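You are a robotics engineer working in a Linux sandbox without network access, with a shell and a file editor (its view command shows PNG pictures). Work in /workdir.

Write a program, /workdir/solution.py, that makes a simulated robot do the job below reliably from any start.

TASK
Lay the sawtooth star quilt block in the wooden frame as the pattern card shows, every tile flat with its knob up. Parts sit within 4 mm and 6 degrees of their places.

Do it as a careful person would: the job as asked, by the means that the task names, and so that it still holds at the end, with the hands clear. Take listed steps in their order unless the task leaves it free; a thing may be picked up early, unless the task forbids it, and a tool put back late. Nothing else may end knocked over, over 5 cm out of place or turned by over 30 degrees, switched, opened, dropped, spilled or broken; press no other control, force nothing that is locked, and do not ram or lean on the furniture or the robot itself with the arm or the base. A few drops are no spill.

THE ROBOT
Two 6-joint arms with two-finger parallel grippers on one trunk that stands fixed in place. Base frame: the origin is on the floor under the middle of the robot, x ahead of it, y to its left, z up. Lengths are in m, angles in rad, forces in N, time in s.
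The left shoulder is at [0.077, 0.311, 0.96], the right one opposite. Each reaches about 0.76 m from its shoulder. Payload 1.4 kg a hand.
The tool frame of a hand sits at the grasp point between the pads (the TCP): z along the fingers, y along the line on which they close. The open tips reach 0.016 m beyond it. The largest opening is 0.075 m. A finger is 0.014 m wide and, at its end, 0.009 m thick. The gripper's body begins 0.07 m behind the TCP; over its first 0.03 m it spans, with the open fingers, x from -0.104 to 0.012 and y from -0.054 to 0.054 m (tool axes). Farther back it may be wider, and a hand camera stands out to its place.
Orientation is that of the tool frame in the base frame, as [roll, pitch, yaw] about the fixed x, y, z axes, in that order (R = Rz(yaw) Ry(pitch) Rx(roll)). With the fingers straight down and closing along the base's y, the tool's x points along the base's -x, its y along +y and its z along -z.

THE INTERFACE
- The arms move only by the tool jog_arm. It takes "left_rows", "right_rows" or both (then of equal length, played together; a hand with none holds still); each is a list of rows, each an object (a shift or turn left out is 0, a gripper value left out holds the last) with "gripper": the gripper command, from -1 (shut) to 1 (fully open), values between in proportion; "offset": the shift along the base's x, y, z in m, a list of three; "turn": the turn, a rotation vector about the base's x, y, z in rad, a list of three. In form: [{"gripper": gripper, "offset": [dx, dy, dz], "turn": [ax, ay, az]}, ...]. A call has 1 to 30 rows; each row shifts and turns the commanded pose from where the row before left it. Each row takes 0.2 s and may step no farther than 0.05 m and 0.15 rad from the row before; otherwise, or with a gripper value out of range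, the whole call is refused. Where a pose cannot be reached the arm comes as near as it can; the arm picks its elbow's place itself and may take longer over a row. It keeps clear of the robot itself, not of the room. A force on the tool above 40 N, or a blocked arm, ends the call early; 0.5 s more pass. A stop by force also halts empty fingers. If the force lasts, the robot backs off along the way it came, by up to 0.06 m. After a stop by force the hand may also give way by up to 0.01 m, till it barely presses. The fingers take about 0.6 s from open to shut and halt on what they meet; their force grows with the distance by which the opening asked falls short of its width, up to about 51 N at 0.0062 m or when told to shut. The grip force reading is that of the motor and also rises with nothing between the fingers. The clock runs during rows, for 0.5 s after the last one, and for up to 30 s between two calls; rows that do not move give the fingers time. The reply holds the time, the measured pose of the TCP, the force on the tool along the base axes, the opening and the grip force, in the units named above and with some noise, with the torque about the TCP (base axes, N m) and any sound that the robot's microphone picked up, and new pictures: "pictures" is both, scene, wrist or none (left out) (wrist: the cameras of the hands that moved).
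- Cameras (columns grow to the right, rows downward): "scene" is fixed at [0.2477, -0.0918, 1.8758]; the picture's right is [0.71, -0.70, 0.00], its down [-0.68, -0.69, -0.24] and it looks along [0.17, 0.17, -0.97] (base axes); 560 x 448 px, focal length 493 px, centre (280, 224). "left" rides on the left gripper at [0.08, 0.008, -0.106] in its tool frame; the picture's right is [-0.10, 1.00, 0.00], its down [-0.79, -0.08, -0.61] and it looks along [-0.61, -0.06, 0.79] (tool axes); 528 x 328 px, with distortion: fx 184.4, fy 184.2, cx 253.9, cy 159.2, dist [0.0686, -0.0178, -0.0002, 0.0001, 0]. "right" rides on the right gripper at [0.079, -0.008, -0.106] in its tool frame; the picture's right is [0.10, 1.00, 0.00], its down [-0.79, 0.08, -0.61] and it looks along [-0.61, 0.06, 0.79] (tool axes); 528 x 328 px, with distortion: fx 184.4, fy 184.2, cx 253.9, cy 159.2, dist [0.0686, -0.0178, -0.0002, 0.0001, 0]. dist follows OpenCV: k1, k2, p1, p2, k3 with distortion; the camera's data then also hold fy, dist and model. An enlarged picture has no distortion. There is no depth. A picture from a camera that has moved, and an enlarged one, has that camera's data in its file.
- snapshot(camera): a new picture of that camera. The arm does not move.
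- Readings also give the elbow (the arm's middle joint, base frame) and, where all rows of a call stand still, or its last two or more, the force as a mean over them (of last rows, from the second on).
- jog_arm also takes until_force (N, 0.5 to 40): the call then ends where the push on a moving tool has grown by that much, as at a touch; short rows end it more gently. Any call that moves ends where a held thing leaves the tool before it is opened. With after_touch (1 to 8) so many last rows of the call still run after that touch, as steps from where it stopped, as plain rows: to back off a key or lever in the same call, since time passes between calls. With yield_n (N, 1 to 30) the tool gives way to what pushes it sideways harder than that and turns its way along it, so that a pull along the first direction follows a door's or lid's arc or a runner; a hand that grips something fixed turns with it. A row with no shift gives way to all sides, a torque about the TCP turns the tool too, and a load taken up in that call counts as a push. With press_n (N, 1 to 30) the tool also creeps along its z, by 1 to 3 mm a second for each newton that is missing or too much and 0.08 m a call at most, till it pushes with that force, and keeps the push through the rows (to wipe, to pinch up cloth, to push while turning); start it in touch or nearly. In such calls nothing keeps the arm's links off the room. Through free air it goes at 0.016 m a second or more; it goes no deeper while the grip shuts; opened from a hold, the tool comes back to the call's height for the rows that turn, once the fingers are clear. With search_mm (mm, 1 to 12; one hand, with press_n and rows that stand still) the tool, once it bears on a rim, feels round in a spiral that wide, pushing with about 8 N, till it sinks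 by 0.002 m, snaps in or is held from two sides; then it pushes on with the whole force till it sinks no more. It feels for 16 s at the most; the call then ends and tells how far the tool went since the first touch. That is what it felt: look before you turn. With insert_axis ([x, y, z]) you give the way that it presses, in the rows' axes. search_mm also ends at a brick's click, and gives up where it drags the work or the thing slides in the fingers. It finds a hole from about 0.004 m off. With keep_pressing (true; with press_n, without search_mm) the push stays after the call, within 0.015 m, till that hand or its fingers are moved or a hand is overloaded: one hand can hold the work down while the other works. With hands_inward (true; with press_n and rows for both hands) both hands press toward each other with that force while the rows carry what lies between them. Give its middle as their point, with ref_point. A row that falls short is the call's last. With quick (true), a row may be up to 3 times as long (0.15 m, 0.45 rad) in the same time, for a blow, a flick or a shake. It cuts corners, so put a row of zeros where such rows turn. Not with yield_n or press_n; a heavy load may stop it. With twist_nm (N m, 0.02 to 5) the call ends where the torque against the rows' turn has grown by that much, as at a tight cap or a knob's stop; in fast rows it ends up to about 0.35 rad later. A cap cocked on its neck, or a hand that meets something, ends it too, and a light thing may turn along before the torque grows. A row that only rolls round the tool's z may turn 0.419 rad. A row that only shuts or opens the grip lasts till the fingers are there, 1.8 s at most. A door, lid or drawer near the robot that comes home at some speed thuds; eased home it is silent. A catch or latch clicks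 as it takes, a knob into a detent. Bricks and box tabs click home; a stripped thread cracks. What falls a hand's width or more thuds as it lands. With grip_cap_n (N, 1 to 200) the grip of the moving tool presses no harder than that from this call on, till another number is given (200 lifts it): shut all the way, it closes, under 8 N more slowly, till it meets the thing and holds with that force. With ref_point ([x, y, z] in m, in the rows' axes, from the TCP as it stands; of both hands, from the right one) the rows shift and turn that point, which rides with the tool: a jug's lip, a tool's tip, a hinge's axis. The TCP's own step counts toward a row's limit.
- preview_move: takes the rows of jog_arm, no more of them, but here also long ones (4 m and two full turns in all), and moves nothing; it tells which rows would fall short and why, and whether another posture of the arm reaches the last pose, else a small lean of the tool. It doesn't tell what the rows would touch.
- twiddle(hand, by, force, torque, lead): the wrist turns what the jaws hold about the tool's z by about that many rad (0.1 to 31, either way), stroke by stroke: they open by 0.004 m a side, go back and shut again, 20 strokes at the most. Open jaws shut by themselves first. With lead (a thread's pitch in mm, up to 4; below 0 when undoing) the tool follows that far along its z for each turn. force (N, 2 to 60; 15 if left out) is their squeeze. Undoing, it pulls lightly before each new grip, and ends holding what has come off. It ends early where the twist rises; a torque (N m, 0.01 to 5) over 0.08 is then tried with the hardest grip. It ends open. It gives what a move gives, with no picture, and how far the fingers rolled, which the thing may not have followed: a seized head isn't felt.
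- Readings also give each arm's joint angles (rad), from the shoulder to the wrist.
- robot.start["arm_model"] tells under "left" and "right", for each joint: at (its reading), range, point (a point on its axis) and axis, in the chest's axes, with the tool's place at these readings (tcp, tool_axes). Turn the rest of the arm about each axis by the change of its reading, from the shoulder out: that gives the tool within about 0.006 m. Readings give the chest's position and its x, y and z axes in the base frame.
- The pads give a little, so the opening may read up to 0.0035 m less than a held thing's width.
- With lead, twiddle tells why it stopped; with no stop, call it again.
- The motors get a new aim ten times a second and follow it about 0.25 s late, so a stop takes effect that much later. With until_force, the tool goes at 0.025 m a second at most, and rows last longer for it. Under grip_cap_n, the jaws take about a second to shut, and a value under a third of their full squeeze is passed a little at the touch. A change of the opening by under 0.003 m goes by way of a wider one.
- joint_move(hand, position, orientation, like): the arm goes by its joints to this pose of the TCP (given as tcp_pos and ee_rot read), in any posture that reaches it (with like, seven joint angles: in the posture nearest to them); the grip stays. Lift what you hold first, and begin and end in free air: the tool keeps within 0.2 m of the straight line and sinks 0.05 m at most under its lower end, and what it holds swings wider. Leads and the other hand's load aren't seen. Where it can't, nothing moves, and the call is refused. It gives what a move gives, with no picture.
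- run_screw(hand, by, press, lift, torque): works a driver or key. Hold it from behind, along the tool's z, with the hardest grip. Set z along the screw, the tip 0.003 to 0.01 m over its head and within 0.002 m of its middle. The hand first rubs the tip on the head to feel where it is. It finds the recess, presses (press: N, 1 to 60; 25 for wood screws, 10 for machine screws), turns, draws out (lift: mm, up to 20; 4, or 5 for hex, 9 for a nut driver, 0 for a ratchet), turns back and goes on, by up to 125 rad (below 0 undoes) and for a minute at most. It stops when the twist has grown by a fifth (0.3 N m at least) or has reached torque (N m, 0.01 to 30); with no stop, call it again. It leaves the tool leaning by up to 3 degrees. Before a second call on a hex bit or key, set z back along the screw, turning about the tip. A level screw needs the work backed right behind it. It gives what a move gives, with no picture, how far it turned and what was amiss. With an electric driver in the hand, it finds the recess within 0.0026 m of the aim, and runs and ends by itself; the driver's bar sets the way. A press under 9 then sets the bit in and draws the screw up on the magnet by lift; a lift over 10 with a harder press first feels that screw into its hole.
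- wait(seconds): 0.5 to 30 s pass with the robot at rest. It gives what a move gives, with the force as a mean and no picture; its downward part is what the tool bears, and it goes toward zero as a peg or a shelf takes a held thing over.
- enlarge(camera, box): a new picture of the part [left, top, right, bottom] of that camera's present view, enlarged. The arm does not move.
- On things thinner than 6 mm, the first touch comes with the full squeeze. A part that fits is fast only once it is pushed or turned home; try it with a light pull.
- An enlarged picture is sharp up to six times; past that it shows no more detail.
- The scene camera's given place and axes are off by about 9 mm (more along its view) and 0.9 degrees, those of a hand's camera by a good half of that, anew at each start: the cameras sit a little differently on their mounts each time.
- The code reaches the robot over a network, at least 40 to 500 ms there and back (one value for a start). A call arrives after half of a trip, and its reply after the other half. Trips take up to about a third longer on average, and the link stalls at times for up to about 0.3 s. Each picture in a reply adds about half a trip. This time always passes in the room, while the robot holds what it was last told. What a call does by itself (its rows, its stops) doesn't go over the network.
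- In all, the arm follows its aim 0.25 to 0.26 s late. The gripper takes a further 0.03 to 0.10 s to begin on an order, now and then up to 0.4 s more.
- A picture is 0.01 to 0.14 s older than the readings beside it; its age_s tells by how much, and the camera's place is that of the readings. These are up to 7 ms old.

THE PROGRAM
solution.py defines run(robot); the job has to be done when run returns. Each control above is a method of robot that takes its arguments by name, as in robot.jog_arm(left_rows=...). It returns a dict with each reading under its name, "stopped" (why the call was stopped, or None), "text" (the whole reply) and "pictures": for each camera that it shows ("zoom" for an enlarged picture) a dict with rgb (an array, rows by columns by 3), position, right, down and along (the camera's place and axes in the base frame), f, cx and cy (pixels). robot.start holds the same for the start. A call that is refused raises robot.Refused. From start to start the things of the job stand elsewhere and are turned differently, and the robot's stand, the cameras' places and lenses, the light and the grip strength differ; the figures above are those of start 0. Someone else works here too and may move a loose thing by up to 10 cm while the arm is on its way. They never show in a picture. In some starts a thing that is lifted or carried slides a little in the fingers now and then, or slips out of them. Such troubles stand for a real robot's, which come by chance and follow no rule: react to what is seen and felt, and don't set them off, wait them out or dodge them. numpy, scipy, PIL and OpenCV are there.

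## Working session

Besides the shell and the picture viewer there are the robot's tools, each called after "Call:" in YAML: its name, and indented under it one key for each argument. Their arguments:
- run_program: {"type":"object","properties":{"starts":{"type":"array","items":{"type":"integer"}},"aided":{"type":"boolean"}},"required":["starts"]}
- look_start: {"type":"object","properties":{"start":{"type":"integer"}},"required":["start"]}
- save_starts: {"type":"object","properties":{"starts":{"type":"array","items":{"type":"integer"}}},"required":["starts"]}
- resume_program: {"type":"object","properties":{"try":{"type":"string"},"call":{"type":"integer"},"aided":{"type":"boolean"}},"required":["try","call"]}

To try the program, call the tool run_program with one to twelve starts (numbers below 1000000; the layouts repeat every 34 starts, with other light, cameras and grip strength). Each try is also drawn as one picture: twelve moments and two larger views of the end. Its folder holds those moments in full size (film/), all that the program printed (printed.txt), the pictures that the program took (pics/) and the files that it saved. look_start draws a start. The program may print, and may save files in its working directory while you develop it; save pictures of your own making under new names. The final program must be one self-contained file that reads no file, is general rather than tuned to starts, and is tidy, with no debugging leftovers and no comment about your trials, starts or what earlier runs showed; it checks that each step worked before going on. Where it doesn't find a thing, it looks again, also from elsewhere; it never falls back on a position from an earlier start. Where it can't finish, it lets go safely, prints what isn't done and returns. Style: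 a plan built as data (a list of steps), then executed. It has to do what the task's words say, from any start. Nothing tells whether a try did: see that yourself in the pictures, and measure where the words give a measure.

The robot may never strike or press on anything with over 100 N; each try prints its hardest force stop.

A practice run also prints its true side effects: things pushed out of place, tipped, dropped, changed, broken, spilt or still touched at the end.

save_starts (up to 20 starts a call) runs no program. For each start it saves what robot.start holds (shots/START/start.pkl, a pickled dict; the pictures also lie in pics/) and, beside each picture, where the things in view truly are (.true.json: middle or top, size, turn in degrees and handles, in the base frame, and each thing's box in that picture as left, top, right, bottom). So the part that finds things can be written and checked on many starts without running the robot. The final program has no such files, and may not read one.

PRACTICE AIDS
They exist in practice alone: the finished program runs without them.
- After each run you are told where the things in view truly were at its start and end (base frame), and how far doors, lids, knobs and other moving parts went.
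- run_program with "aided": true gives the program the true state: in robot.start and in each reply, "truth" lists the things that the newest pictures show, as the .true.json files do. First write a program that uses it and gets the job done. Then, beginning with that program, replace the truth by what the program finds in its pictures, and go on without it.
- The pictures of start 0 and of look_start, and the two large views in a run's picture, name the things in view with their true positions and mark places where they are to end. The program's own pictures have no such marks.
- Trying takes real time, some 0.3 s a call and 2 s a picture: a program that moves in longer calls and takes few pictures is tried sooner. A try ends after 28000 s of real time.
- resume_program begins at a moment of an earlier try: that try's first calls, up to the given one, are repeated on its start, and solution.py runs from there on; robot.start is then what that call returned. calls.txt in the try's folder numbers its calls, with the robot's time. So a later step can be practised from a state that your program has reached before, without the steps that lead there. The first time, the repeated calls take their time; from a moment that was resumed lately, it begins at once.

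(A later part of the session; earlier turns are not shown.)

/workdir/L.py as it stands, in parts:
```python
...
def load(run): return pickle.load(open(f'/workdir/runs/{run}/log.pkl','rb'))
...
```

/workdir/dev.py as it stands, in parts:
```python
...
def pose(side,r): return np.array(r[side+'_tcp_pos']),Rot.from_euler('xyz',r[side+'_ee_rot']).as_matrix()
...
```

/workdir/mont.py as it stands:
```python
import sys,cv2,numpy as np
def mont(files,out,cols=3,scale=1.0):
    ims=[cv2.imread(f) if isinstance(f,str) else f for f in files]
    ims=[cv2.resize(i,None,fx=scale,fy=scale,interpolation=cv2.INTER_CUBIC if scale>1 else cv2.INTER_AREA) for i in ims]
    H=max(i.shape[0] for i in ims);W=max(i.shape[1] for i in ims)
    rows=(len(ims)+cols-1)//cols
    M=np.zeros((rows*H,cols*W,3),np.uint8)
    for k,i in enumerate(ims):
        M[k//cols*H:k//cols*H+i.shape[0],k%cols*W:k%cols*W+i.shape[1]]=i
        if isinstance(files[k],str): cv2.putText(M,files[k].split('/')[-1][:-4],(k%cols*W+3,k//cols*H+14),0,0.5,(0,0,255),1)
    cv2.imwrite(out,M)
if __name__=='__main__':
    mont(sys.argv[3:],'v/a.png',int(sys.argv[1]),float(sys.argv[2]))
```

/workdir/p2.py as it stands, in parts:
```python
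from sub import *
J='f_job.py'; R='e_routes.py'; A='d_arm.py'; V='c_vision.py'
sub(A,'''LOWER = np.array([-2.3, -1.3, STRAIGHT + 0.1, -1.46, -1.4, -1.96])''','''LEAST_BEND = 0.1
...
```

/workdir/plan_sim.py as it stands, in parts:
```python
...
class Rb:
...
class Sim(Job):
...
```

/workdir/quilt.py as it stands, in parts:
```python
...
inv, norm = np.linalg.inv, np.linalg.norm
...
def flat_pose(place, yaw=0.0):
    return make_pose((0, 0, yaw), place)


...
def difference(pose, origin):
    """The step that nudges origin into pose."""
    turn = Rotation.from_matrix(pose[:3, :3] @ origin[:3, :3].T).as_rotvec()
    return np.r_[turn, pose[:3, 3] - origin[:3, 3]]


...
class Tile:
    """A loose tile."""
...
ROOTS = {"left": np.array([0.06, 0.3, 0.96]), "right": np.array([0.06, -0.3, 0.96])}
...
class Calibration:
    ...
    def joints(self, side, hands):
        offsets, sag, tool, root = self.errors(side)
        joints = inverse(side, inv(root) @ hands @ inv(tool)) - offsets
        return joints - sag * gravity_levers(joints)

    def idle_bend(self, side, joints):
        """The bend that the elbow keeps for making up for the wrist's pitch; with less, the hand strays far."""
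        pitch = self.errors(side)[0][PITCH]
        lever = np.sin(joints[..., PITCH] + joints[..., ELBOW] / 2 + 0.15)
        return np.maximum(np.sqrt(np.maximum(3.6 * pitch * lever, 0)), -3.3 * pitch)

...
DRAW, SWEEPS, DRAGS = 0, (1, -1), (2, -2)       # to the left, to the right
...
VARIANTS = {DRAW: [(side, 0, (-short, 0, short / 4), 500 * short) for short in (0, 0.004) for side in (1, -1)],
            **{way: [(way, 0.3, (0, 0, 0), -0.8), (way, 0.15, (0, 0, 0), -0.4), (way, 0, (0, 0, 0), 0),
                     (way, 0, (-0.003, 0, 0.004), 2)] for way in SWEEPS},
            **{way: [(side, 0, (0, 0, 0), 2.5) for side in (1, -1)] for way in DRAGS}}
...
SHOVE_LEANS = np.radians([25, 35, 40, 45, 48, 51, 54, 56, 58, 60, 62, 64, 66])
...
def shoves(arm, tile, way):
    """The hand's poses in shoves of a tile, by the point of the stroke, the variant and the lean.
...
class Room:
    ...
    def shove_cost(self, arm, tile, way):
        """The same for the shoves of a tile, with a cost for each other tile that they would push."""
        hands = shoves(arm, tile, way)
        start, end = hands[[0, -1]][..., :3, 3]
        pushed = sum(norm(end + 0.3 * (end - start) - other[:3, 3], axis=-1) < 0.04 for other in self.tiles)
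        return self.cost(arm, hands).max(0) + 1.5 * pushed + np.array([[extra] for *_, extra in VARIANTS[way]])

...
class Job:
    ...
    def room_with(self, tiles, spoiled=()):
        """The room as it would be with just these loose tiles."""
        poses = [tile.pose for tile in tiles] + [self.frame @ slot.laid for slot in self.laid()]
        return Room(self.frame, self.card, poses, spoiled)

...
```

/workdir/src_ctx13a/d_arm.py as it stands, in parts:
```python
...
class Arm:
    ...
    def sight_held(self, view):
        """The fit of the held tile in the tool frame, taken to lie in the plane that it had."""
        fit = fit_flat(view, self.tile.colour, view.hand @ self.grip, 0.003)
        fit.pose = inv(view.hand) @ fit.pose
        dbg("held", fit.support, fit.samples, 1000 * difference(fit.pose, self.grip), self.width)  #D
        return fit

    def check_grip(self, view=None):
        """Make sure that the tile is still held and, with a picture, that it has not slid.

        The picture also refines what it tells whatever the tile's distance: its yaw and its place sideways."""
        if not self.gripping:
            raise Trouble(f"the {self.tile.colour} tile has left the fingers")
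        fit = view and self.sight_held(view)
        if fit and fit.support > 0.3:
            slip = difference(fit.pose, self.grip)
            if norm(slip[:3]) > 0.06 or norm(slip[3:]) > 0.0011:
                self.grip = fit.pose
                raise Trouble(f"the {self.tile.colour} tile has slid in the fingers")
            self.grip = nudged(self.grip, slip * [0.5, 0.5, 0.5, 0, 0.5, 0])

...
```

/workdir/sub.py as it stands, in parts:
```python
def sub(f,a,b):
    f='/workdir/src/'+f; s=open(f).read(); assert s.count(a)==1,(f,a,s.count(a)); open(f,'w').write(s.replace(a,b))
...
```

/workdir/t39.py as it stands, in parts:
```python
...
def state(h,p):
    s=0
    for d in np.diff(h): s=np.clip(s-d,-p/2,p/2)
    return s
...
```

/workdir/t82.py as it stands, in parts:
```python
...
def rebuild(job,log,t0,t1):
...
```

```bash
cd /workdir && grep -n "TROUBLE\|STOP\|spot yellow\|shove\|SHOVED\|missing" runs/036_start230/dbg.txt | cut -c1-190 | head -90
```

```text
13:  63.4 v14 spot yellow 0.790 128 [366.19 168.53 741.84] 19.325 117.102
20:  69.6 v22 spot yellow 0.900 148 [ 745.19 -124.63  738.89] 0.523 20.389
21:  69.6 v23 spot yellow 0.794 70 [ 674.09 -160.16  745.91] 1.482 71.097
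28:  88.1 v32 spot yellow 0.366 100 [ 457.45 -641.42  744.39] 45.291 33.819
29:  88.1 v33 spot yellow 0.181 98 [ 554.62 -521.87  768.38] 127.685 -150.128
30:  88.1 v34 spot yellow 0.272 98 [ 531.06 -582.11  769.  ] 120.004 -81.394
31:  88.1 v35 spot yellow 0.228 73 [ 617.52 -543.65  770.99] 26.329 -15.365
32:  88.1 v36 spot yellow 0.658 140 [ 732.23 -420.75  735.12] 0.505 -83.387
33:  88.1 v36 shove yellow [ 732.23 -420.75  735.12] {} 0 right 2.371
35: 105.9 v39 spot yellow 0.333 92 [ 609.31 -575.95  759.24] 34.257 101.466
36: 105.9 v40 spot yellow 0.645 140 [ 823.04 -391.03  737.11] 0.943 -83.648
37: 105.9 v40 missing [0, 0, 0, 0]
38: 105.9 v40 TROUBLE a yellow tile is not where it was
49: 124.6 v43 shove yellow [ 745.19 -124.63  738.89] {} 0 right 2.365
56: 135.7 v45 SHOVED r 0 708.460 695.049 [ -5.41   3.13  20.99 -13.65  -0.61   1.24]
57: 135.7 v45 shove yellow [ 735.34 -135.65  738.36] {} 0 right 2.167
64: 144.4 v47 SHOVED r 0 695.289 682.815 [  0.24  -0.58 -61.58 -11.81  -4.24   1.37]
65: 144.4 v47 shove yellow [ 723.87 -140.28  738.43] {} 0 right 1.816
72: 159.3 v49 SHOVED r 0 682.745 673.151 [  13.01    7.01 -299.86   -8.54   -5.55    1.91]
73: 159.3 v49 shove yellow [ 715.21 -145.61  738.66] {} 0 right 1.534
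80: 168.1 v51 SHOVED r 0 672.836 673.896 [ -9.26   1.83 -34.51   0.87   0.91   0.93]
93: 191.4 v55 shove green [ 778.45 -263.39  736.96] {} 0 right 3.009
100: 203.3 v57 SHOVED r 0 717.659 701.064 [  0.39   1.27   1.97 -16.62   0.16   1.05]
101: 203.3 v57 shove green [ 760.21 -265.31  738.92] {} 0 right 2.046
108: 212.3 v59 SHOVED r 0 701.177 689.134 [ -4.37   1.19  -1.56 -11.99  -1.48   1.03]
109: 212.3 v59 shove green [ 748.34 -267.03  738.68] {} 0 right 1.778
116: 221.3 v61 SHOVED r 0 689.196 679.140 [ -1.97  -2.15   1.48 -10.01  -1.25   2.14]
117: 221.3 v61 shove green [ 738.37 -267.64  739.64] {} 0 right 1.659
124: 230.2 v63 SHOVED r 0 678.199 666.318 [ -0.77  -1.29  17.67 -11.96   1.33   1.4 ]
125: 230.2 v63 shove blue [737.59  55.99 737.15] {} -2 left 6.610
128: 245.7 v64 STOP left stopped in row 5 (left hand): the arm was blocked; the commanded pose is now the measured one [] [-0.21  1.47  0.73 -0.25 -0.15 -1.46]
129: 245.7 v64 TROUBLE the left arm was stopped: stopped in row 5 (left hand): the arm was blocked; the commanded pose is now the measured one
130: 245.7 v64 shove blue [740.4   60.85 736.5 ] {} -2 left 6.765
137: 255.7 v66 SHOVED r -2 721.682 718.538 [ -2.52  -0.48  42.64 -10.65 -19.62   0.37]
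138: 255.7 v66 shove blue [729.53  39.18 736.57] {} -2 left 6.333
145: 265.0 v68 SHOVED r -2 718.735 719.145 [ 7.75  1.28 33.46 -3.   -8.61  0.79]
146: 265.0 v68 shove blue [726.13  29.   736.71] {} -2 right 6.184
153: 286.2 v70 SHOVED r -2 740.228 744.092 [-18.74   2.41  23.82   4.03   0.54   1.73]
154: 286.2 v70 shove blue [730.68  22.28 740.07] {} -2 right 6.044
161: 302.0 v72 SHOVED r -2 745.183 741.926 [  1.47  -1.49  38.41   8.23 -25.71   1.53]
162: 302.0 v72 shove blue [739.6   -2.36 739.07] {} 0 right 5.244
169: 311.2 v74 SHOVED r 0 741.678 727.528 [ -0.97   3.01   0.43 -12.49  -6.76   1.51]
170: 311.2 v74 shove blue [727.59 -10.82 739.04] {} 0 right 3.855
177: 320.1 v76 SHOVED r 0 727.728 719.400 [  6.65  -2.78 -24.25  -7.28  -4.14   1.36]
178: 320.1 v76 shove blue [720.38 -14.64 739.13] {} 0 right 3.841
185: 329.1 v78 SHOVED r 0 719.337 718.809 [ 1.79 -1.49 -9.28 -0.06 -1.18  1.21]
186: 329.1 v78 shove blue [720.46 -16.3  738.96] {} -1 right 4.905
193: 344.6 v80 SHOVED r -1 718.423 715.277 [ -9.15  -4.87  47.51  10.26 -34.05   0.94]
194: 344.6 v80 shove blue [730.28 -50.31 738.9 ] {} 0 right 3.131
201: 359.6 v82 SHOVED r 0 715.702 704.803 [  1.92   0.76 -47.61 -10.07  -4.18   1.98]
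202: 359.6 v82 shove blue [720.81 -54.88 738.67] {} 0 right 2.849
209: 368.5 v84 SHOVED r 0 704.663 703.804 [-1.88 -0.59 -8.01  0.01 -2.52  1.22]
210: 368.5 v84 shove blue [720.8  -57.75 738.38] {} -1 right 3.279
217: 383.8 v86 SHOVED r -1 703.480 702.167 [ -6.56  -5.59  76.79  11.52 -38.33   1.06]
218: 383.8 v86 shove blue [731.56 -94.94 738.71] {} 0 right 2.546
225: 399.2 v88 SHOVED r 0 702.601 690.192 [  1.18  -0.54 -72.97 -11.87  -3.61   1.99]
226: 399.2 v88 shove blue [720.3  -99.08 738.46] {} 0 right 2.121
233: 414.0 v90 SHOVED r 0 689.986 690.986 [ -4.81  -4.88 -28.71   1.18  -0.46   0.97]
234: 414.0 v90 shove blue [721.27 -99.53 738.33] {} -1 right 2.436
241: 423.2 v92 SHOVED r -1 690.153 690.306 [ -6.67  -0.12 109.86  10.89 -40.34   0.74]
242: 423.2 v92 shove blue [ 732.18 -142.86  738.27] {} 0 right 2.136
249: 432.3 v94 SHOVED r 0 690.469 678.129 [ 12.5    5.51 -67.94 -11.84  -3.56   1.34]
250: 432.3 v94 shove blue [ 720.64 -147.    738.59] {} 0 right 1.663
257: 441.2 v96 SHOVED r 0 677.494 678.416 [ -7.31  -1.64 -11.02   0.67   1.19   1.1 ]
258: 441.2 v96 shove blue [ 720.84 -146.59  738.6 ] {} -1 right 1.881
265: 450.3 v98 SHOVED r -1 677.809 678.748 [ -6.14  -5.29  84.28   8.66 -39.38   1.  ]
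266: 450.3 v98 shove blue [ 729.7  -189.55  738.46] {} 0 right 1.684
273: 459.6 v100 SHOVED r 0 678.247 669.849 [  0.97   8.63 -70.09  -8.1   -2.51   1.27]
274: 459.6 v100 shove blue [ 721.14 -192.31  738.61] {} 0 right 1.468
281: 468.2 v102 SHOVED r 0 669.731 669.916 [  0.92  -1.42 -18.56   0.24  -0.3    1.32]
282: 468.2 v102 shove yellow [ 823.04 -391.03  737.11] {} 1 left inf
284: 468.2 v102 shove yellow [ 823.04 -391.03  737.11] {} 1 left inf
285: 468.2 v102 shove yellow [ 823.04 -391.03  737.11] {} -1 left inf
287: 474.1 v103 shove yellow [ 820.94 -390.59  738.86] {} 1 left inf
289: 474.1 v103 shove yellow [ 820.94 -390.59  738.86] {} 1 left inf
290: 474.1 v103 shove yellow [ 820.94 -390.59  738.86] {} -1 left inf
445: 655.3 v151 TROUBLE the green tile is not between the fingers
446: 655.3 v151 shove green [ 750.62 -268.03  733.46] {} 0 right 1.926
450: 670.6 v155 missing [0, 0, 0, 0]
451: 670.6 v155 TROUBLE a green tile is not where it was
452: 670.6 v155 shove green [ 731.04 -254.93  749.26] {} 0 right 1.537
459: 683.8 v157 SHOVED r 0 667.125 670.422 [  0.8    0.53 153.63   3.16   2.12  -1.04]
460: 683.8 v157 shove green [ 728.82 -253.74  752.33] {} -1 right 1.453
467: 694.3 v159 SHOVED r -1 674.385 667.726 [ -1.35  -7.24 183.93  -4.93 -34.76   1.48]
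866:1167.1 v278 TROUBLE the yellow tile is not between the fingers
915:1219.1 v292 shove yellow [ 820.94 -390.59  738.86] {} 1 left inf
917:1219.1 v292 shove yellow [ 820.94 -390.59  738.86] {} 1 left inf
918:1219.1 v292 shove yellow [ 820.94 -390.59  738.86] {} -1 left inf
920:1224.4 v293 shove yellow [ 817.52 -387.85  736.36] {} 1 left inf
922:1224.4 v293 shove yellow [ 817.52 -387.85  736.36] {} 1 left inf
```

```bash
cd /workdir && f=runs/036_start223/dbg.txt; n=$(grep -n "cannot be lined" $f | cut -d: -f1); sed -n "$((n-36)),$((n+6))p" $f | grep -v " frame " | cut -c1-150; echo; for n in $(grep -n "cannot get at" $f | cut -d: -f1); do sed -n "$((n-4)),$((n+3))p" $f | cut -c1-150; echo ...; done
```

```text
 721.9 v160 tile red 0.667 109 [ -4.65 -20.75  -1.67   0.29   0.43   1.78]
 721.9 v160 plate 0.618 113 [ 3.69 18.12  1.04 -0.06 -0.14 -0.34]
 721.9 v160 pick error False 0.692 [ 5.18 -9.34  0.92] [-0.11  1.26  0.91]
 723.6 v160 width 0.010
 723.6 v160 unsqueezed [-5.18 -0.   -0.05  0.    1.35 -0.  ]
 723.6 v161 held 0.580 78 [  0.23  -0.1  -23.13   0.34   0.22   0.  ] 0.010
 725.6 v161 destination True [ 415.36 -123.09  755.09] [ 0.52  0.78  1.54  0.75 -0.01 -0.19]
 725.6 v161 entry [-0.37  1.12] 1.467
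 731.5 v162 held 0.664 74 [ 0.   -0.02  5.85 -0.02 -0.04 -0.  ] 0.010
 731.5 v162 insert h 24.959 24.692 off [ 25.95 -53.77  23.8    9.17   2.41   0.  ] room -7.875
 733.3 v163 held 0.734 74 [ 0.02  0.    1.84  0.01 -0.03  0.  ] 0.010
 733.3 v163 insert h 9.120 8.424 off [-2.41 -4.72  4.23  0.23 -0.02  0.  ] room 1.255
 739.6 v164 held 0.687 74 [-0.01 -0.02  3.88  0.09 -0.07  0.  ] 0.010
 739.6 v164 insert h 2.578 2.387 off [-3.51 -2.79 -6.26 -0.52  0.16  0.  ] room 0.872
 744.3 v165 held 0.637 74 [ 0.   -0.01  1.95  0.1  -0.02  0.  ] 0.010
 744.3 v165 insert h 5.655 5.521 off [  2.3  -11.55  -0.97   1.1    0.54   0.  ] room 0.446
 746.1 v166 held 0.633 74 [ 0.01 -0.    1.76  0.09 -0.02  0.  ] 0.010
 746.1 v166 insert h 4.455 3.914 off [-8.34  1.51  1.54 -1.47 -0.98  0.  ] room -0.044
 752.4 v167 held 0.638 74 [-0.   -0.    1.01  0.1  -0.01  0.  ] 0.010
 752.4 v167 insert h 5.463 5.276 off [ 0.79 -9.73 -2.72  1.07  0.52  0.  ] room 0.496
 757.1 v168 held 0.630 74 [-0.01  0.   -1.62  0.08  0.04  0.  ] 0.010
 757.1 v168 insert h 4.751 4.241 off [-7.67 -0.01 -3.47 -1.24 -0.65  0.  ] room 0.189
 761.8 v169 held 0.674 74 [-0.   -0.    0.4   0.08  0.01  0.  ] 0.010
 761.8 v169 insert h 6.005 5.850 off [  3.16 -11.45   4.1    1.54   0.38   0.  ] room -0.055
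 766.8 v170 held 0.655 74 [-0.   -0.   -0.61  0.06  0.02  0.  ] 0.010
 766.8 v170 insert h 5.181 4.692 off [-4.12 -0.92  0.92 -1.19 -0.41  0.  ] room 0.246
 770.0 v170 TROUBLE the red tile cannot be lined up
 777.0 v171 set down [ 4.84 -2.06 -0.37  0.04  0.55  3.4 ]
 779.9 v172 tile red 0.628 125 [-9.08  4.24 -0.17  0.    0.5   2.22]
 779.9 v172 plate 0.636 125 [ 7.89 -5.5  -1.01 -0.05  0.2  -0.32]
 779.9 v172 choose red [-58.34 -32.18] 0.133 right red [473.67 -89.5  765.87]

1231.5 v274 judge blue 0.905 117 [ 2.52 -4.01  9.55  0.32  0.62 -0.1 ]
1231.5 v274 laid 0.898 [7.8  0.2  0.54]
1231.5 v274 choose blue [ 0.   71.43] 4.089 left blue [429.69 194.51 749.2 ]
1242.8 v275 tile blue 0.442 113 [-2435.5   1167.08   724.55   -49.13   -35.66    35.65]
1242.8 v275 TROUBLE the left arm cannot get at the blue tile
1242.8 v275 choose blue [ 0.   71.43] 4.176 left blue [565.36  79.12 748.9 ]
1248.0 v276 tile blue 0.747 161 [ 0.29  0.94  2.41 -1.85  0.8   0.09]
1248.0 v276 grasp left 4.191 30.000 [-0.48  0.89  1.38  0.31  0.25 -0.47]
...
1410.5 v313 judge blue 0.886 130 [ 3.31 22.21  5.84 -0.43 -0.42  0.09]
1410.5 v313 laid 0.892 [ 3.15 -0.08 -0.47]
1410.5 v313 upright blue [380.56 158.85 784.86] [-0.3   0.5  -0.81] left 1.739
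1420.5 v314 tile blue 0.812 159 [ 2470.06 -1093.58  -706.33    24.98   -43.84   -34.77]
1420.5 v314 TROUBLE the left arm cannot get at the blue tile
1420.5 v314 choose blue [ -0.   -71.43] 3.643 right blue [405.55 115.01 750.09]
1432.6 v315 tile blue 0.751 164 [-3.52 10.21 -4.2   2.04 -3.12 -0.08]
1432.6 v315 grasp right 3.382 24.000 [ 0.9   0.95  1.25  0.45  0.06 -0.11]
...
```

```bash
cd /workdir && f=runs/036_start227/dbg.txt; n=$(grep -n "does not go in" $f | cut -d: -f1); sed -n "$((n-62)),$((n+30))p" $f | grep -v " frame \| held " | cut -c1-150
```

```text
1006.0 v217 tile yellow 0.786 120 [ 1.63  2.43  5.29  0.62  0.97 -0.84]
1006.0 v217 plate 0.785 120 [-1.41 -1.54 -1.02  0.23  0.24 -0.38]
1006.0 v217 grasp right 0.397 18.000 [ 0.45  0.89  1.27  0.62  0.09 -0.32]
1008.4 v218 tile yellow 0.729 118 [-3.09  3.07 -2.03 -1.06  0.12 -0.65]
1008.4 v218 plate 0.727 118 [ 4.33 -1.31  1.67  0.29  0.37 -0.38]
1008.4 v218 pick error False 3.486 [-0.37 -5.34  1.16] [-0.27  0.63 -5.57]
1010.5 v219 tile yellow 0.681 114 [ 1.97 -9.59 -0.29  0.59 -0.43  1.32]
1010.5 v219 plate 0.657 114 [-2.69  7.55 -0.39 -0.07  0.01 -0.01]
1010.5 v219 pick error False 1.118 [ -4.38 -16.11   1.65] [ 1.24 -0.2   1.42]
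1012.5 v219 width 0.010
1012.5 v219 unsqueezed [ 4.16  0.   -1.28 -0.   -0.28 -0.  ]
1014.9 v220 destination True [ 489.33 -145.89  753.74] [ 0.37  0.73  1.62  0.46 -0.13  0.4 ]
1014.9 v220 entry [ 1.44 -0.38] 1.484
1018.9 v221 insert h 24.037 23.668 off [  6.24 -57.27 -11.15   9.23  -0.53   0.  ] room -6.808
1021.0 v222 insert h 9.070 8.658 off [ -2.54 -11.02  -0.7    2.59  -1.35   0.  ] room -0.225
1026.4 v223 insert h 3.952 3.777 off [ 7.27  1.26  3.34 -0.42  0.56  0.  ] room 1.001
1028.5 v224 sunk [0.19 0.5  0.26]
1030.6 v225 sunk [0.14 0.44 0.22]
1032.7 v226 insert h 6.358 6.144 off [ 7.34  1.22  2.73 -0.26  1.07  0.  ] room 0.482
1034.8 v227 insert h 4.988 4.758 off [ 0.54 -1.21  0.83  0.22 -0.31  0.  ] room 1.165
1037.0 v228 sunk [0.06 0.06 0.  ]
1039.1 v229 sunk [ 0.12  0.19 -0.11]
1041.2 v230 insert h 9.329 8.971 off [ 2.1  -5.04  0.72 -1.58 -1.81  0.  ] room -0.325
1048.1 v231 insert h 4.770 4.676 off [ 7.81 -6.32 -1.09 -1.2  -0.72  0.  ] room 0.740
1055.0 v232 insert h 4.947 4.847 off [ 9.13 -7.54 -4.4  -0.93 -0.48  0.  ] room 0.873
1061.9 v233 insert h 5.158 5.057 off [ 11.2  -10.24  -2.92  -0.24  -0.06   0.  ] room 1.335
1064.0 v234 sunk [ 0.14  0.58 -0.31]
1066.0 v235 sunk [ 0.17  0.61 -0.28]
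1068.1 v236 insert h 5.758 5.656 off [ 10.57 -10.07  -2.9    1.03  -0.18   0.  ] room 1.214
1070.3 v237 sunk [ 0.12  0.58 -0.36]
1072.4 v238 sunk [ 0.06  0.54 -0.47]
1074.5 v238 TROUBLE the yellow tile does not go in
1081.8 v238 set down [-4.19 -2.96 -1.52 -0.56 -1.36  2.98]
1085.0 v239 tile yellow 0.820 140 [-15.24 -14.44 384.48  -1.04   0.11   2.56]
1089.5 v240 judge green 0.860 114 [-6.31 -1.1  -8.34 -0.18 -0.41  0.38]
1089.5 v240 laid 0.861 [-7.42 -0.05 -0.26]
1089.5 v240 judge red 0.859 96 [-29.4   12.26  -1.98   0.04  -0.2    0.38]
1089.5 v240 laid 0.859 [-4.14  0.14  0.26]
1089.5 v240 judge red 0.834 79 [-6.05 25.44 -4.7   0.27 -0.78  0.48]
1089.5 v240 laid 0.836 [-15.38   1.12  -0.51]
1089.5 v240 choose yellow [-32.18 -58.34] 3.276 right yellow [ 549.8  -329.24  750.71]
1094.1 v241 tile yellow 0.764 121 [15.04 13.09  6.58  0.08  1.24 -1.85]
1094.1 v241 grasp right 3.341 18.000 [-0.07  0.85  1.41  0.57  0.19 -0.67]
1096.3 v242 tile yellow 0.697 119 [ 35.77 -38.39  13.99   0.15  -1.35  -0.87]
1096.3 v242 pick error False 3.248 [  5.92 -52.96  11.55] [-1.23 -1.6  -4.93]
1098.5 v243 tile yellow 0.709 108 [-94.85  -1.66  -7.73   1.78   1.76   2.36]
1098.5 v243 pick error False 4.150 [-73.26  -3.06   8.19] [4.35 1.55 3.09]
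1103.9 v244 tile yellow 0.749 102 [51.75 47.84  1.5   1.22 -1.99 -1.31]
1103.9 v244 pick error False 5.302 [ 53.8  -24.55   7.9 ] [ 8.63  8.46 -0.84]
1107.6 v245 tile yellow 0.692 117 [ 41.84 -39.32  22.33  -0.78   2.04   0.02]
1107.6 v245 pick error False 1.321 [ 23.9  -44.26  24.06] [-0.4   1.62 -0.77]
1109.4 v245 width 0.010
1109.4 v245 unsqueezed [-23.19  -0.     6.41  -0.     2.12  -0.  ]
1111.2 v245 destination False [521.62 -87.77 763.16] [ 0.45  0.93  1.2   0.68 -0.01 -0.03]
1120.8 v246 set down [ 4.32 -0.9   0.19 -0.03  0.14  3.48]
1124.0 v247 tile yellow 0.784 122 [  7.83 -17.38  -3.43   1.51   0.79   1.81]
1124.0 v247 plate 0.783 122 [-6.24 15.75 -3.54  0.08  0.08 -0.32]
1124.0 v247 choose yellow [-32.18 -58.34] 0.392 right yellow [523.71 -87.9  764.41]
```

```bash
cd /workdir && f=runs/036_start227/dbg.txt; n=$(grep -n "does not go in" $f | cut -d: -f1); sed -n "$((n-62)),$((n+2))p" $f | grep " held " | cut -c1-150; echo; cat runs/03[3-6]_start*/dbg.txt | grep " held " | awk '{s=$4; b=int(s*10); h[b]++} END{for(i=0;i<=10;i++) print i/10, h[i]}'; OMP_NUM_THREADS=1 python3 L.py 036_start227 3 1 219 220 221 223 224 239
```

```text
1012.5 v220 held 0.639 77 [ -6.78   0.1  -22.09   0.43  -0.08  -0.13] 0.010
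1018.9 v221 held 0.180 77 [-17.3    0.72 -57.72   0.61  -0.07  -0.19] 0.010
1021.0 v222 held 0.190 78 [-28.8    0.58 -91.35   0.77   0.07  -0.24] 0.010
1026.4 v223 held 0.217 76 [-28.73  -0.6  -90.28   0.71   0.57  -0.22] 0.010
1032.7 v226 held 0.177 78 [-29.5   -0.43 -91.39   0.69   0.04  -0.21] 0.010
1034.8 v227 held 0.181 76 [-22.97   0.05 -72.37   0.56  -0.07  -0.17] 0.010
1041.2 v230 held 0.212 76 [-14.4    0.2  -44.58   0.64   0.11  -0.2 ] 0.010
1048.1 v231 held 0.201 76 [-14.36  -0.26 -46.23   0.54   0.03  -0.16] 0.010
1055.0 v232 held 0.194 76 [-24.89  -0.67 -80.16   0.55   0.1   -0.17] 0.010
1061.9 v233 held 0.189 78 [-26.94  -0.73 -87.06   0.54   0.13  -0.17] 0.010
1068.1 v236 held 0.205 77 [ -32.96   -0.87 -106.53    0.5     0.43   -0.15] 0.010

0 2
0.1 8
0.2 4
0.3 9
0.4 74
0.5 320
0.6 709
0.7 804
0.8 382
0.9 4
1 
```

View /workdir/v/a.png

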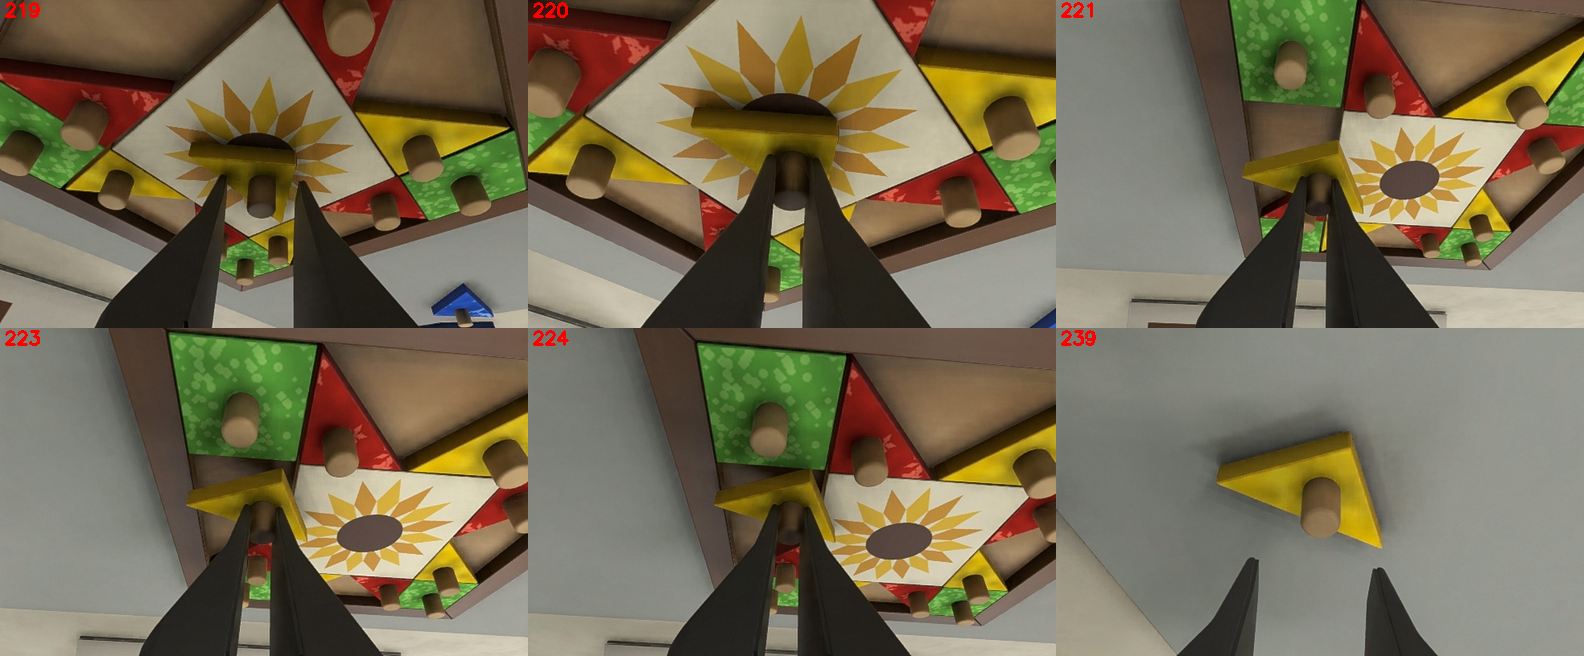

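```bash
cd /workdir && for f in runs/03[0-6]_start*/dbg.txt; do awk -v f=$f '$3=="held" && $4<0.37 {print f, $0}' $f; done | grep -v start227 | cut -c1-140
```

```text
runs/033_start130/dbg.txt  358.7 v99 held 0.181 100 [  -0.05   -0.68 -194.8    -0.38   -0.04   -0.  ] 0.010
runs/033_start130/dbg.txt  360.3 v100 held 0.176 102 [  -0.08    2.19 -127.07   -0.23    0.5    -0.  ] 0.010
runs/033_start130/dbg.txt  362.0 v101 held 0.326 100 [   0.11    2.22 -253.93   -0.39    0.26   -0.  ] 0.010
runs/036_start228/dbg.txt 1171.1 v250 held 0.366 91 [-0.04 -0.06  4.77 -0.06  0.17 -0.  ] 0.010
runs/036_start228/dbg.txt 1322.2 v279 held 0.338 86 [-0.03 -0.01 -4.67 -0.16  0.04 -0.  ] 0.010
runs/036_start229/dbg.txt  648.2 v143 held 0.363 115 [ 2.18  0.02 10.48 -0.23  0.29  0.05] 0.010
runs/036_start230/dbg.txt  856.7 v200 held 0.337 115 [ 1.59 -0.03  4.88  0.11  0.09 -0.04] 0.010
```

```bash
cd /workdir && cat > e2.py <<'E'
from sub import *
sub('d_arm.py','''        fit = view and self.sight_held(view)
        if fit and fit.support > 0.3:
            slip = difference(fit.pose, self.grip)
            if norm(slip[:3]) > 0.06 or norm(slip[3:]) > 0.0011:
''','''        if view:
            fit = self.sight_held(view)
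            slip = difference(fit.pose, self.grip)
            if fit.support < 0.25 or norm(slip[:3]) > 0.06 or norm(slip[3:]) > 0.0011:
''')
E
python3 e2.py && python3 build.py; cat t82.py; cat src/g_dev.py | head -40; sed -n 1,52p src/b_things.py
```

```text
from plan_sim import *
import pickle
from scipy.optimize import least_squares
np.set_printoptions(precision=2,suppress=True,linewidth=200)
def rebuild(job,log,t0,t1):
    for side in ROOTS:
        V=[d for d in log['views'] if d['side']==side and t0<d['time']<t1]
        if not V: continue
        part=Calibration.PARTS[side]; sp=Calibration.ARM_SPREAD
        def res(x):
            st=job.calibration.state.copy(); st[part]=x*sp
            return np.r_[np.concatenate([difference(job.calibration.hand(side,d['q'],st),d['hand'])/np.repeat([.003,.001],3) for d in V]),x*.5]
        job.calibration.state[part]=least_squares(res,np.zeros(24)).x*sp
        fr=V[-1]['frame']
    job.calibration.state[48:]=(*fr[:3,3],yaw_of(fr))
if __name__=='__main__':
    log=pickle.load(open('runs/029_start94/log.pkl','rb'))
    job=Sim(Rb(0)); job.log=[]; rebuild(job,log,60,300)
    print(1000*job.calibration.state[:24]); print(1000*job.calibration.state[24:])
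    room=job.room_with([])
    for back in range(0,30,3):
        p=np.array([.738,.056,.740]); u=(p-ROOTS['left'])*[1,1,0]; u/=norm(u)
        pose=flat_pose(p-u*back/1000,2.26)
        out=[]
        for way in (DRAW,1,-1):
            c=room.shove_cost(job.arms[0],pose,way); v,l=np.unravel_index(c.argmin(),c.shape); out.append('%d: %.1f v%d %.0f'%(way,c.min(),v,np.degrees(SHOVE_LEANS[l])))
        print(back,out)
    print('grasp costs')
    for x in (.66,.68,.70,.72):
        print(x,' '.join('%5.1f'%min(99,room.grasp_cost(job.arms,flat_pose((x,y,.74),2.26))) for y in np.arange(-.25,.36,.05)))
LIMIT = 16  #D
TIME_LIMIT = 2600  #D
# ---------------------------------------------------------------- the things

# The frame's origin is the middle of its underside; a tile's is under its knob.
FRAME_OUTER, FRAME_INNER, PLATE_HALF = 0.108, 0.091, 0.0445
FLOOR_TOP, FRAME_TOP = 0.006, 0.015
PETAL_TIP, PETAL_WAIST, PETAL_HALF, DISC_RADIUS = 0.04115, 0.0265, 0.005, 0.0169
TILE_THICK, KNOB_TOP, KNOB_RADIUS = 0.009, 0.024, 0.00595
ROUNDING, KNOB_ROUNDING = 0.0008, 0.0016
OUTLINES = {
    "square": np.array([[-1, -1], [1, -1], [1, 1], [-1, 1]]) * 0.02213,
    "small": (np.array([[0, 0], [1, 0], [0, 1]]) - (1 - 0.5 ** 0.5)) * 0.0435,
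    "large": (np.array([[-1, 0], [1, 0], [0, 1]]) - [0, 2 ** 0.5 - 1]) * 0.0441,
}
KIND_OF = {"green": "square", "red": "small", "yellow": "small", "blue": "large"}
CARD_BLOCK = 0.208      # the width of the block's picture on the card
CHANNEL = (PLATE_HALF + FRAME_INNER) / 2


@dataclass(eq=False)
class Tile:
    """A loose tile."""
    colour: str
    pose: np.ndarray
    caught: bool = False    # whether it has not come along when drawn inward from here

    @property
    def kind(self):
        return KIND_OF[self.colour]

    def bodies(self):
        return [apply(self.pose, body) for body in (tile_body(self.kind), knob_body())]


@dataclass(eq=False)
class Slot:
    """A place in the block. All poses are in the frame's axes."""
    kind: str
    pose: np.ndarray
    snug: np.ndarray = None     # the push from there that leaves the next tiles most room
    colour: str = None
    laid: np.ndarray = None     # the pose of the tile that lies there
    moves: int = 0              # how many have been spent on filling it

    def turns(self):
        """The poses in which a tile fits."""
        number = 4 if self.kind == "square" else 1
        return [self.pose @ flat_pose((0, 0, 0), quarter * np.pi / 2) for quarter in range(number)]

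    def error(self, pose):
        return min((difference(pose, right) for right in self.turns()), key=norm)
```

```bash
cd /workdir && cat > t93.py <<'E'
from t82 import *
import quilt
log=pickle.load(open('runs/036_start230/log.pkl','rb'))
job=Sim(Rb(0)); job.log=[]; rebuild(job,log,60,480)
print(1000*job.calibration.state[:12]); print(1000*job.calibration.state[24:36])
pickle.dump(job.calibration.state,open('cal230.pkl','wb'))
room=job.room_with([])
arm=job.arms[1]
for back in range(0,36,3):
    p=np.array([.821,-.3906,.739]); u=(p-ROOTS['right'])*[1,1,0]; u/=norm(u)
    t=Tile('yellow',flat_pose(p-u*back/1000,np.radians(-83.6)))
    out=[]
    for way in (DRAW,1,-1,2,-2):
        c=room.shove_cost(arm,t,way); v,l=np.unravel_index(c.argmin(),c.shape); out.append('%d: %4.1f v%d %.0f'%(way,c.min(),v,np.degrees(SHOVE_LEANS[l])))
    h=shoves(arm,t,2)[1,0,-1]
    print('%.0f'%(1000*norm((t.pose[:3,3]-ROOTS['right'])[:2])),out, job.calibration.joints('right',h), '%.2f'%job.calibration.idle_bend('right',job.calibration.joints('right',h)))
E
OMP_NUM_THREADS=1 python3 t93.py; sed -n 125,161p runs/036_start230/dbg.txt | cut -c1-140
```

```text
[  -0.98    0.03   -2.51 -109.66   55.3   -83.17   -0.      6.27  -10.63    7.77   -0.     -0.  ]
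[  0.2    0.57   0.13  -6.28  -6.76 -11.39  -0.     0.29   0.9    4.31  -0.     0.  ]
766 ['0:  inf v0 25', '1:  inf v0 25', '-1:  inf v0 25', '2:  inf v0 25', '-2:  inf v0 25'] [-0.18  1.76  0.22 -0.08  0.07  1.56] 0.02
763 ['0:  inf v0 25', '1:  inf v0 25', '-1:  inf v0 25', '2:  inf v0 25', '-2:  inf v0 25'] [-0.19  1.7   0.33 -0.14  0.07  1.56] 0.02
760 ['0:  inf v0 25', '1:  inf v0 25', '-1:  inf v0 25', '2:  7.5 v0 66', '-2:  7.5 v0 66'] [-0.19  1.64  0.47 -0.21  0.07  1.56] 0.02
757 ['0:  inf v0 25', '1:  inf v0 25', '-1:  inf v0 25', '2:  7.0 v0 66', '-2:  7.0 v0 66'] [-0.19  1.6   0.56 -0.26  0.07  1.56] 0.02
754 ['0:  inf v0 25', '1:  inf v0 25', '-1:  inf v0 25', '2:  6.6 v1 66', '-2:  6.6 v1 66'] [-0.19  1.56  0.62 -0.29  0.08  1.56] 0.02
751 ['0:  8.4 v2 66', '1:  8.8 v3 66', '-1:  8.8 v3 66', '2:  6.3 v1 66', '-2:  6.3 v1 66'] [-0.19  1.54  0.68 -0.32  0.08  1.56] 0.02
748 ['0:  7.5 v2 66', '1:  7.9 v3 66', '-1:  7.9 v3 66', '2:  6.1 v1 66', '-2:  6.1 v1 66'] [-0.19  1.52  0.73 -0.35  0.08  1.56] 0.02
745 ['0:  5.9 v0 66', '1:  6.8 v2 64', '-1:  6.8 v2 64', '2:  5.9 v1 66', '-2:  5.9 v1 66'] [-0.19  1.49  0.77 -0.37  0.08  1.56] 0.02
742 ['0:  5.3 v0 66', '1:  5.9 v2 64', '-1:  5.9 v2 64', '2:  5.7 v1 66', '-2:  5.7 v1 66'] [-0.19  1.48  0.81 -0.4   0.08  1.56] 0.02
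739 ['0:  4.8 v0 64', '1:  5.4 v2 62', '-1:  5.4 v2 62', '2:  5.6 v1 64', '-2:  5.6 v1 64'] [-0.19  1.46  0.85 -0.42  0.08  1.56] 0.02
736 ['0:  4.4 v0 62', '1:  4.9 v2 62', '-1:  4.9 v2 62', '2:  5.4 v1 64', '-2:  5.4 v1 64'] [-0.19  1.44  0.89 -0.44  0.08  1.56] 0.02
733 ['0:  4.1 v1 62', '1:  4.5 v2 60', '-1:  4.5 v2 60', '2:  5.3 v1 64', '-2:  5.3 v1 64'] [-0.19  1.42  0.92 -0.46  0.08  1.56] 0.02
 230.2 v63 shove blue [737.59  55.99 737.15] {} -2 left 6.610
 243.5 v64 tile blue 0.826 156 [ 11.81 -11.32  -0.07   2.81   4.86  -0.65]
 243.5 v64 grasp left 6.785 71.212 [-0.21  1.47  0.79 -0.26 -0.15 -1.46]
 245.7 v64 STOP left stopped in row 5 (left hand): the arm was blocked; the commanded pose is now the measured one [] [-0.21  1.47  0.73 -0.
 245.7 v64 TROUBLE the left arm was stopped: stopped in row 5 (left hand): the arm was blocked; the commanded pose is now the measured one
 245.7 v64 shove blue [740.4   60.85 736.5 ] {} -2 left 6.765
 249.2 v65 tile blue 0.807 156 [ 0.62 -0.4  -2.96 -0.21 -2.04 -0.3 ]
 249.2 v65 grasp left 6.845 71.201 [-0.22  1.48  0.78 -0.25 -0.15 -1.46]
 250.9 v65 stroke off [ 6.82  0.62 21.16] 0.754
 252.5 v65 stroke off [ 2.35  0.24 12.58] 0.730
 254.1 v65 stroke off [ 2.63  2.89 14.14] 0.933
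 255.7 v66 tile blue 0.828 155 [-2.52 -0.48 42.64  4.25 -0.91  0.37]
 255.7 v66 SHOVED r -2 721.682 718.538 [ -2.52  -0.48  42.64 -10.65 -19.62   0.37]
 255.7 v66 shove blue [729.53  39.18 736.57] {} -2 left 6.333
 258.4 v67 tile blue 0.850 156 [-0.39  0.2  -2.39 -0.4  -1.57 -0.64]
 258.4 v67 grasp left 6.409 71.185 [-0.25  1.45  0.84 -0.29 -0.15 -1.46]
 260.2 v67 stroke off [0.38 0.83 5.99] 0.856
 261.8 v67 stroke off [ 3.98  0.47 12.96] 0.777
 263.4 v67 stroke off [ 5.05  8.75 14.71] 0.972
 265.0 v68 tile blue 0.704 117 [ 7.75  1.28 33.46 12.54  9.58  0.79]
 265.0 v68 SHOVED r -2 718.735 719.145 [ 7.75  1.28 33.46 -3.   -8.61  0.79]
 265.0 v68 shove blue [726.13  29.   736.71] {} -2 right 6.184
 279.7 v69 tile blue 0.856 167 [-16.04   1.78 -16.21   0.52  -7.26   1.63]
 279.7 v69 grasp right 5.904 65.247 [ 0.52  1.41  0.79 -0.21 -0.06 -1.52]
 281.4 v69 stroke off [ 0.19 -0.64  4.41] 0.801
 282.9 v69 stroke off [ 3.63 -0.36 13.83] 0.758
 284.5 v69 stroke off [ 8.42  5.62 18.79] 0.918
 286.2 v70 tile blue 0.921 89 [-18.74   2.41  23.82   1.98  24.37   1.73]
 286.2 v70 SHOVED r -2 740.228 744.092 [-18.74   2.41  23.82   4.03   0.54   1.73]
 286.2 v70 shove blue [730.68  22.28 740.07] {} -2 right 6.044
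 295.6 v71 tile blue 0.750 149 [19.09 -2.49 -7.86  0.69  1.08 -2.53]
 295.6 v71 grasp right 6.318 67.223 [ 0.37  1.44  0.77 -0.25  0.08  1.56]
 297.3 v71 stroke off [0.45 1.69 5.23] 0.787
 298.9 v71 stroke off [ 4.49  1.26 13.59] 0.711
 300.4 v71 stroke off [ 6.37  1.28 15.93] 0.830
 302.0 v72 tile blue 0.766 155 [ 1.47 -1.49 38.41  6.21 -1.87  1.53]
 302.0 v72 SHOVED r -2 745.183 741.926 [  1.47  -1.49  38.41   8.23 -25.71   1.53]
```

```bash
cd /workdir && OMP_NUM_THREADS=1 python3 L.py 036_start230 3 1 40 103 64 65 69 71
```

```text
(no output)
```

View /workdir/v/a.png

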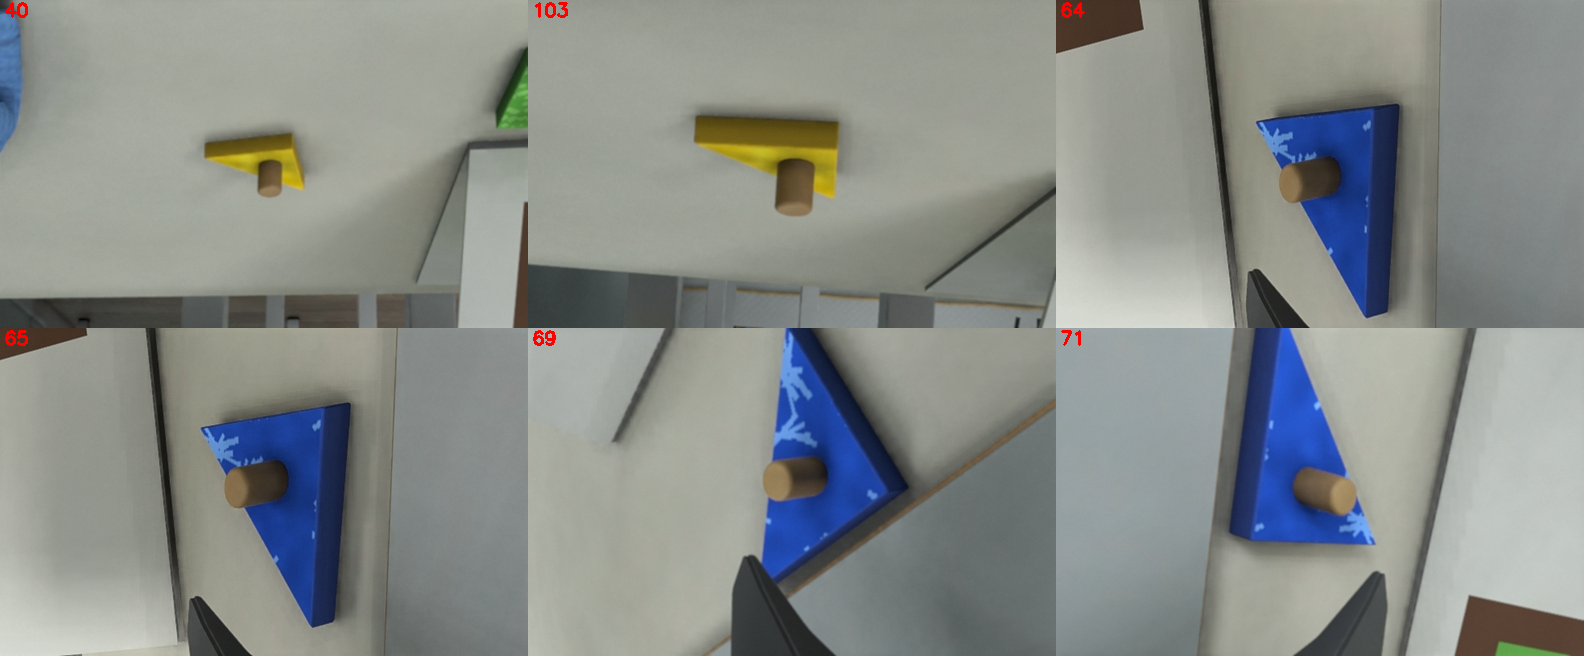

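```bash
cd /workdir && cat > t94.py <<'E'
from t82 import *
import quilt
job=Sim(Rb(0)); job.log=[]; job.calibration.state[:]=pickle.load(open('cal230.pkl','rb'))
room=job.room_with([])
arm=job.arms[1]
L0=quilt.SHOVE_LEANS.copy()
def limit(yaw=-83.6):
    for back in range(-30,36):
        p=np.array([.821,-.3906,.739]); u=(p-ROOTS['right'])*[1,1,0]; u/=norm(u)
        t=Tile('yellow',flat_pose(p-u*back/1000,np.radians(yaw)))
        c=room.shove_cost(arm,t,2)
        if np.isfinite(c.min()):
            v,l=np.unravel_index(c.argmin(),c.shape)
            return '%.0f cost %.1f v%d lean %.0f'%(1000*norm((t.pose[:3,3]-ROOTS['right'])[:2]),c.min(),v,np.degrees(quilt.SHOVE_LEANS[l]+0.1))
for extra in (0,0.04,0.07,0.1):
  quilt.SHOVE_LEANS=L0+extra
  for slant in (-0.25,-0.15,0,0.15,0.25):
    quilt.VARIANTS[2]=[(side,slant,(0,0,0),2.5) for side in (1,-1)]
    print(extra,slant,limit())
E
OMP_NUM_THREADS=1 python3 t94.py
```

```text
0 -0.25 770 cost 8.4 v1 lean 72
0 -0.15 768 cost 8.1 v1 lean 72
0 0 762 cost 8.1 v0 lean 72
0 0.15 752 cost 8.4 v0 lean 72
0 0.25 742 cost 8.2 v0 lean 72
0.04 -0.25 772 cost 8.3 v1 lean 74
0.04 -0.15 771 cost 8.4 v1 lean 74
0.04 0 765 cost 8.4 v0 lean 74
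0.04 0.15 754 cost 8.3 v0 lean 74
0.04 0.25 745 cost 8.6 v0 lean 74
0.07 -0.25 774 cost 8.7 v1 lean 76
0.07 -0.15 773 cost 8.7 v0 lean 76
0.07 0 767 cost 8.7 v0 lean 76
0.07 0.15 756 cost 8.6 v0 lean 76
0.07 0.25 746 cost 8.5 v0 lean 76
0.1 -0.25 775 cost 8.8 v1 lean 77
0.1 -0.15 774 cost 8.8 v0 lean 77
0.1 0 768 cost 8.8 v0 lean 77
0.1 0.15 757 cost 8.8 v0 lean 77
0.1 0.25 748 cost 9.1 v0 lean 77
```

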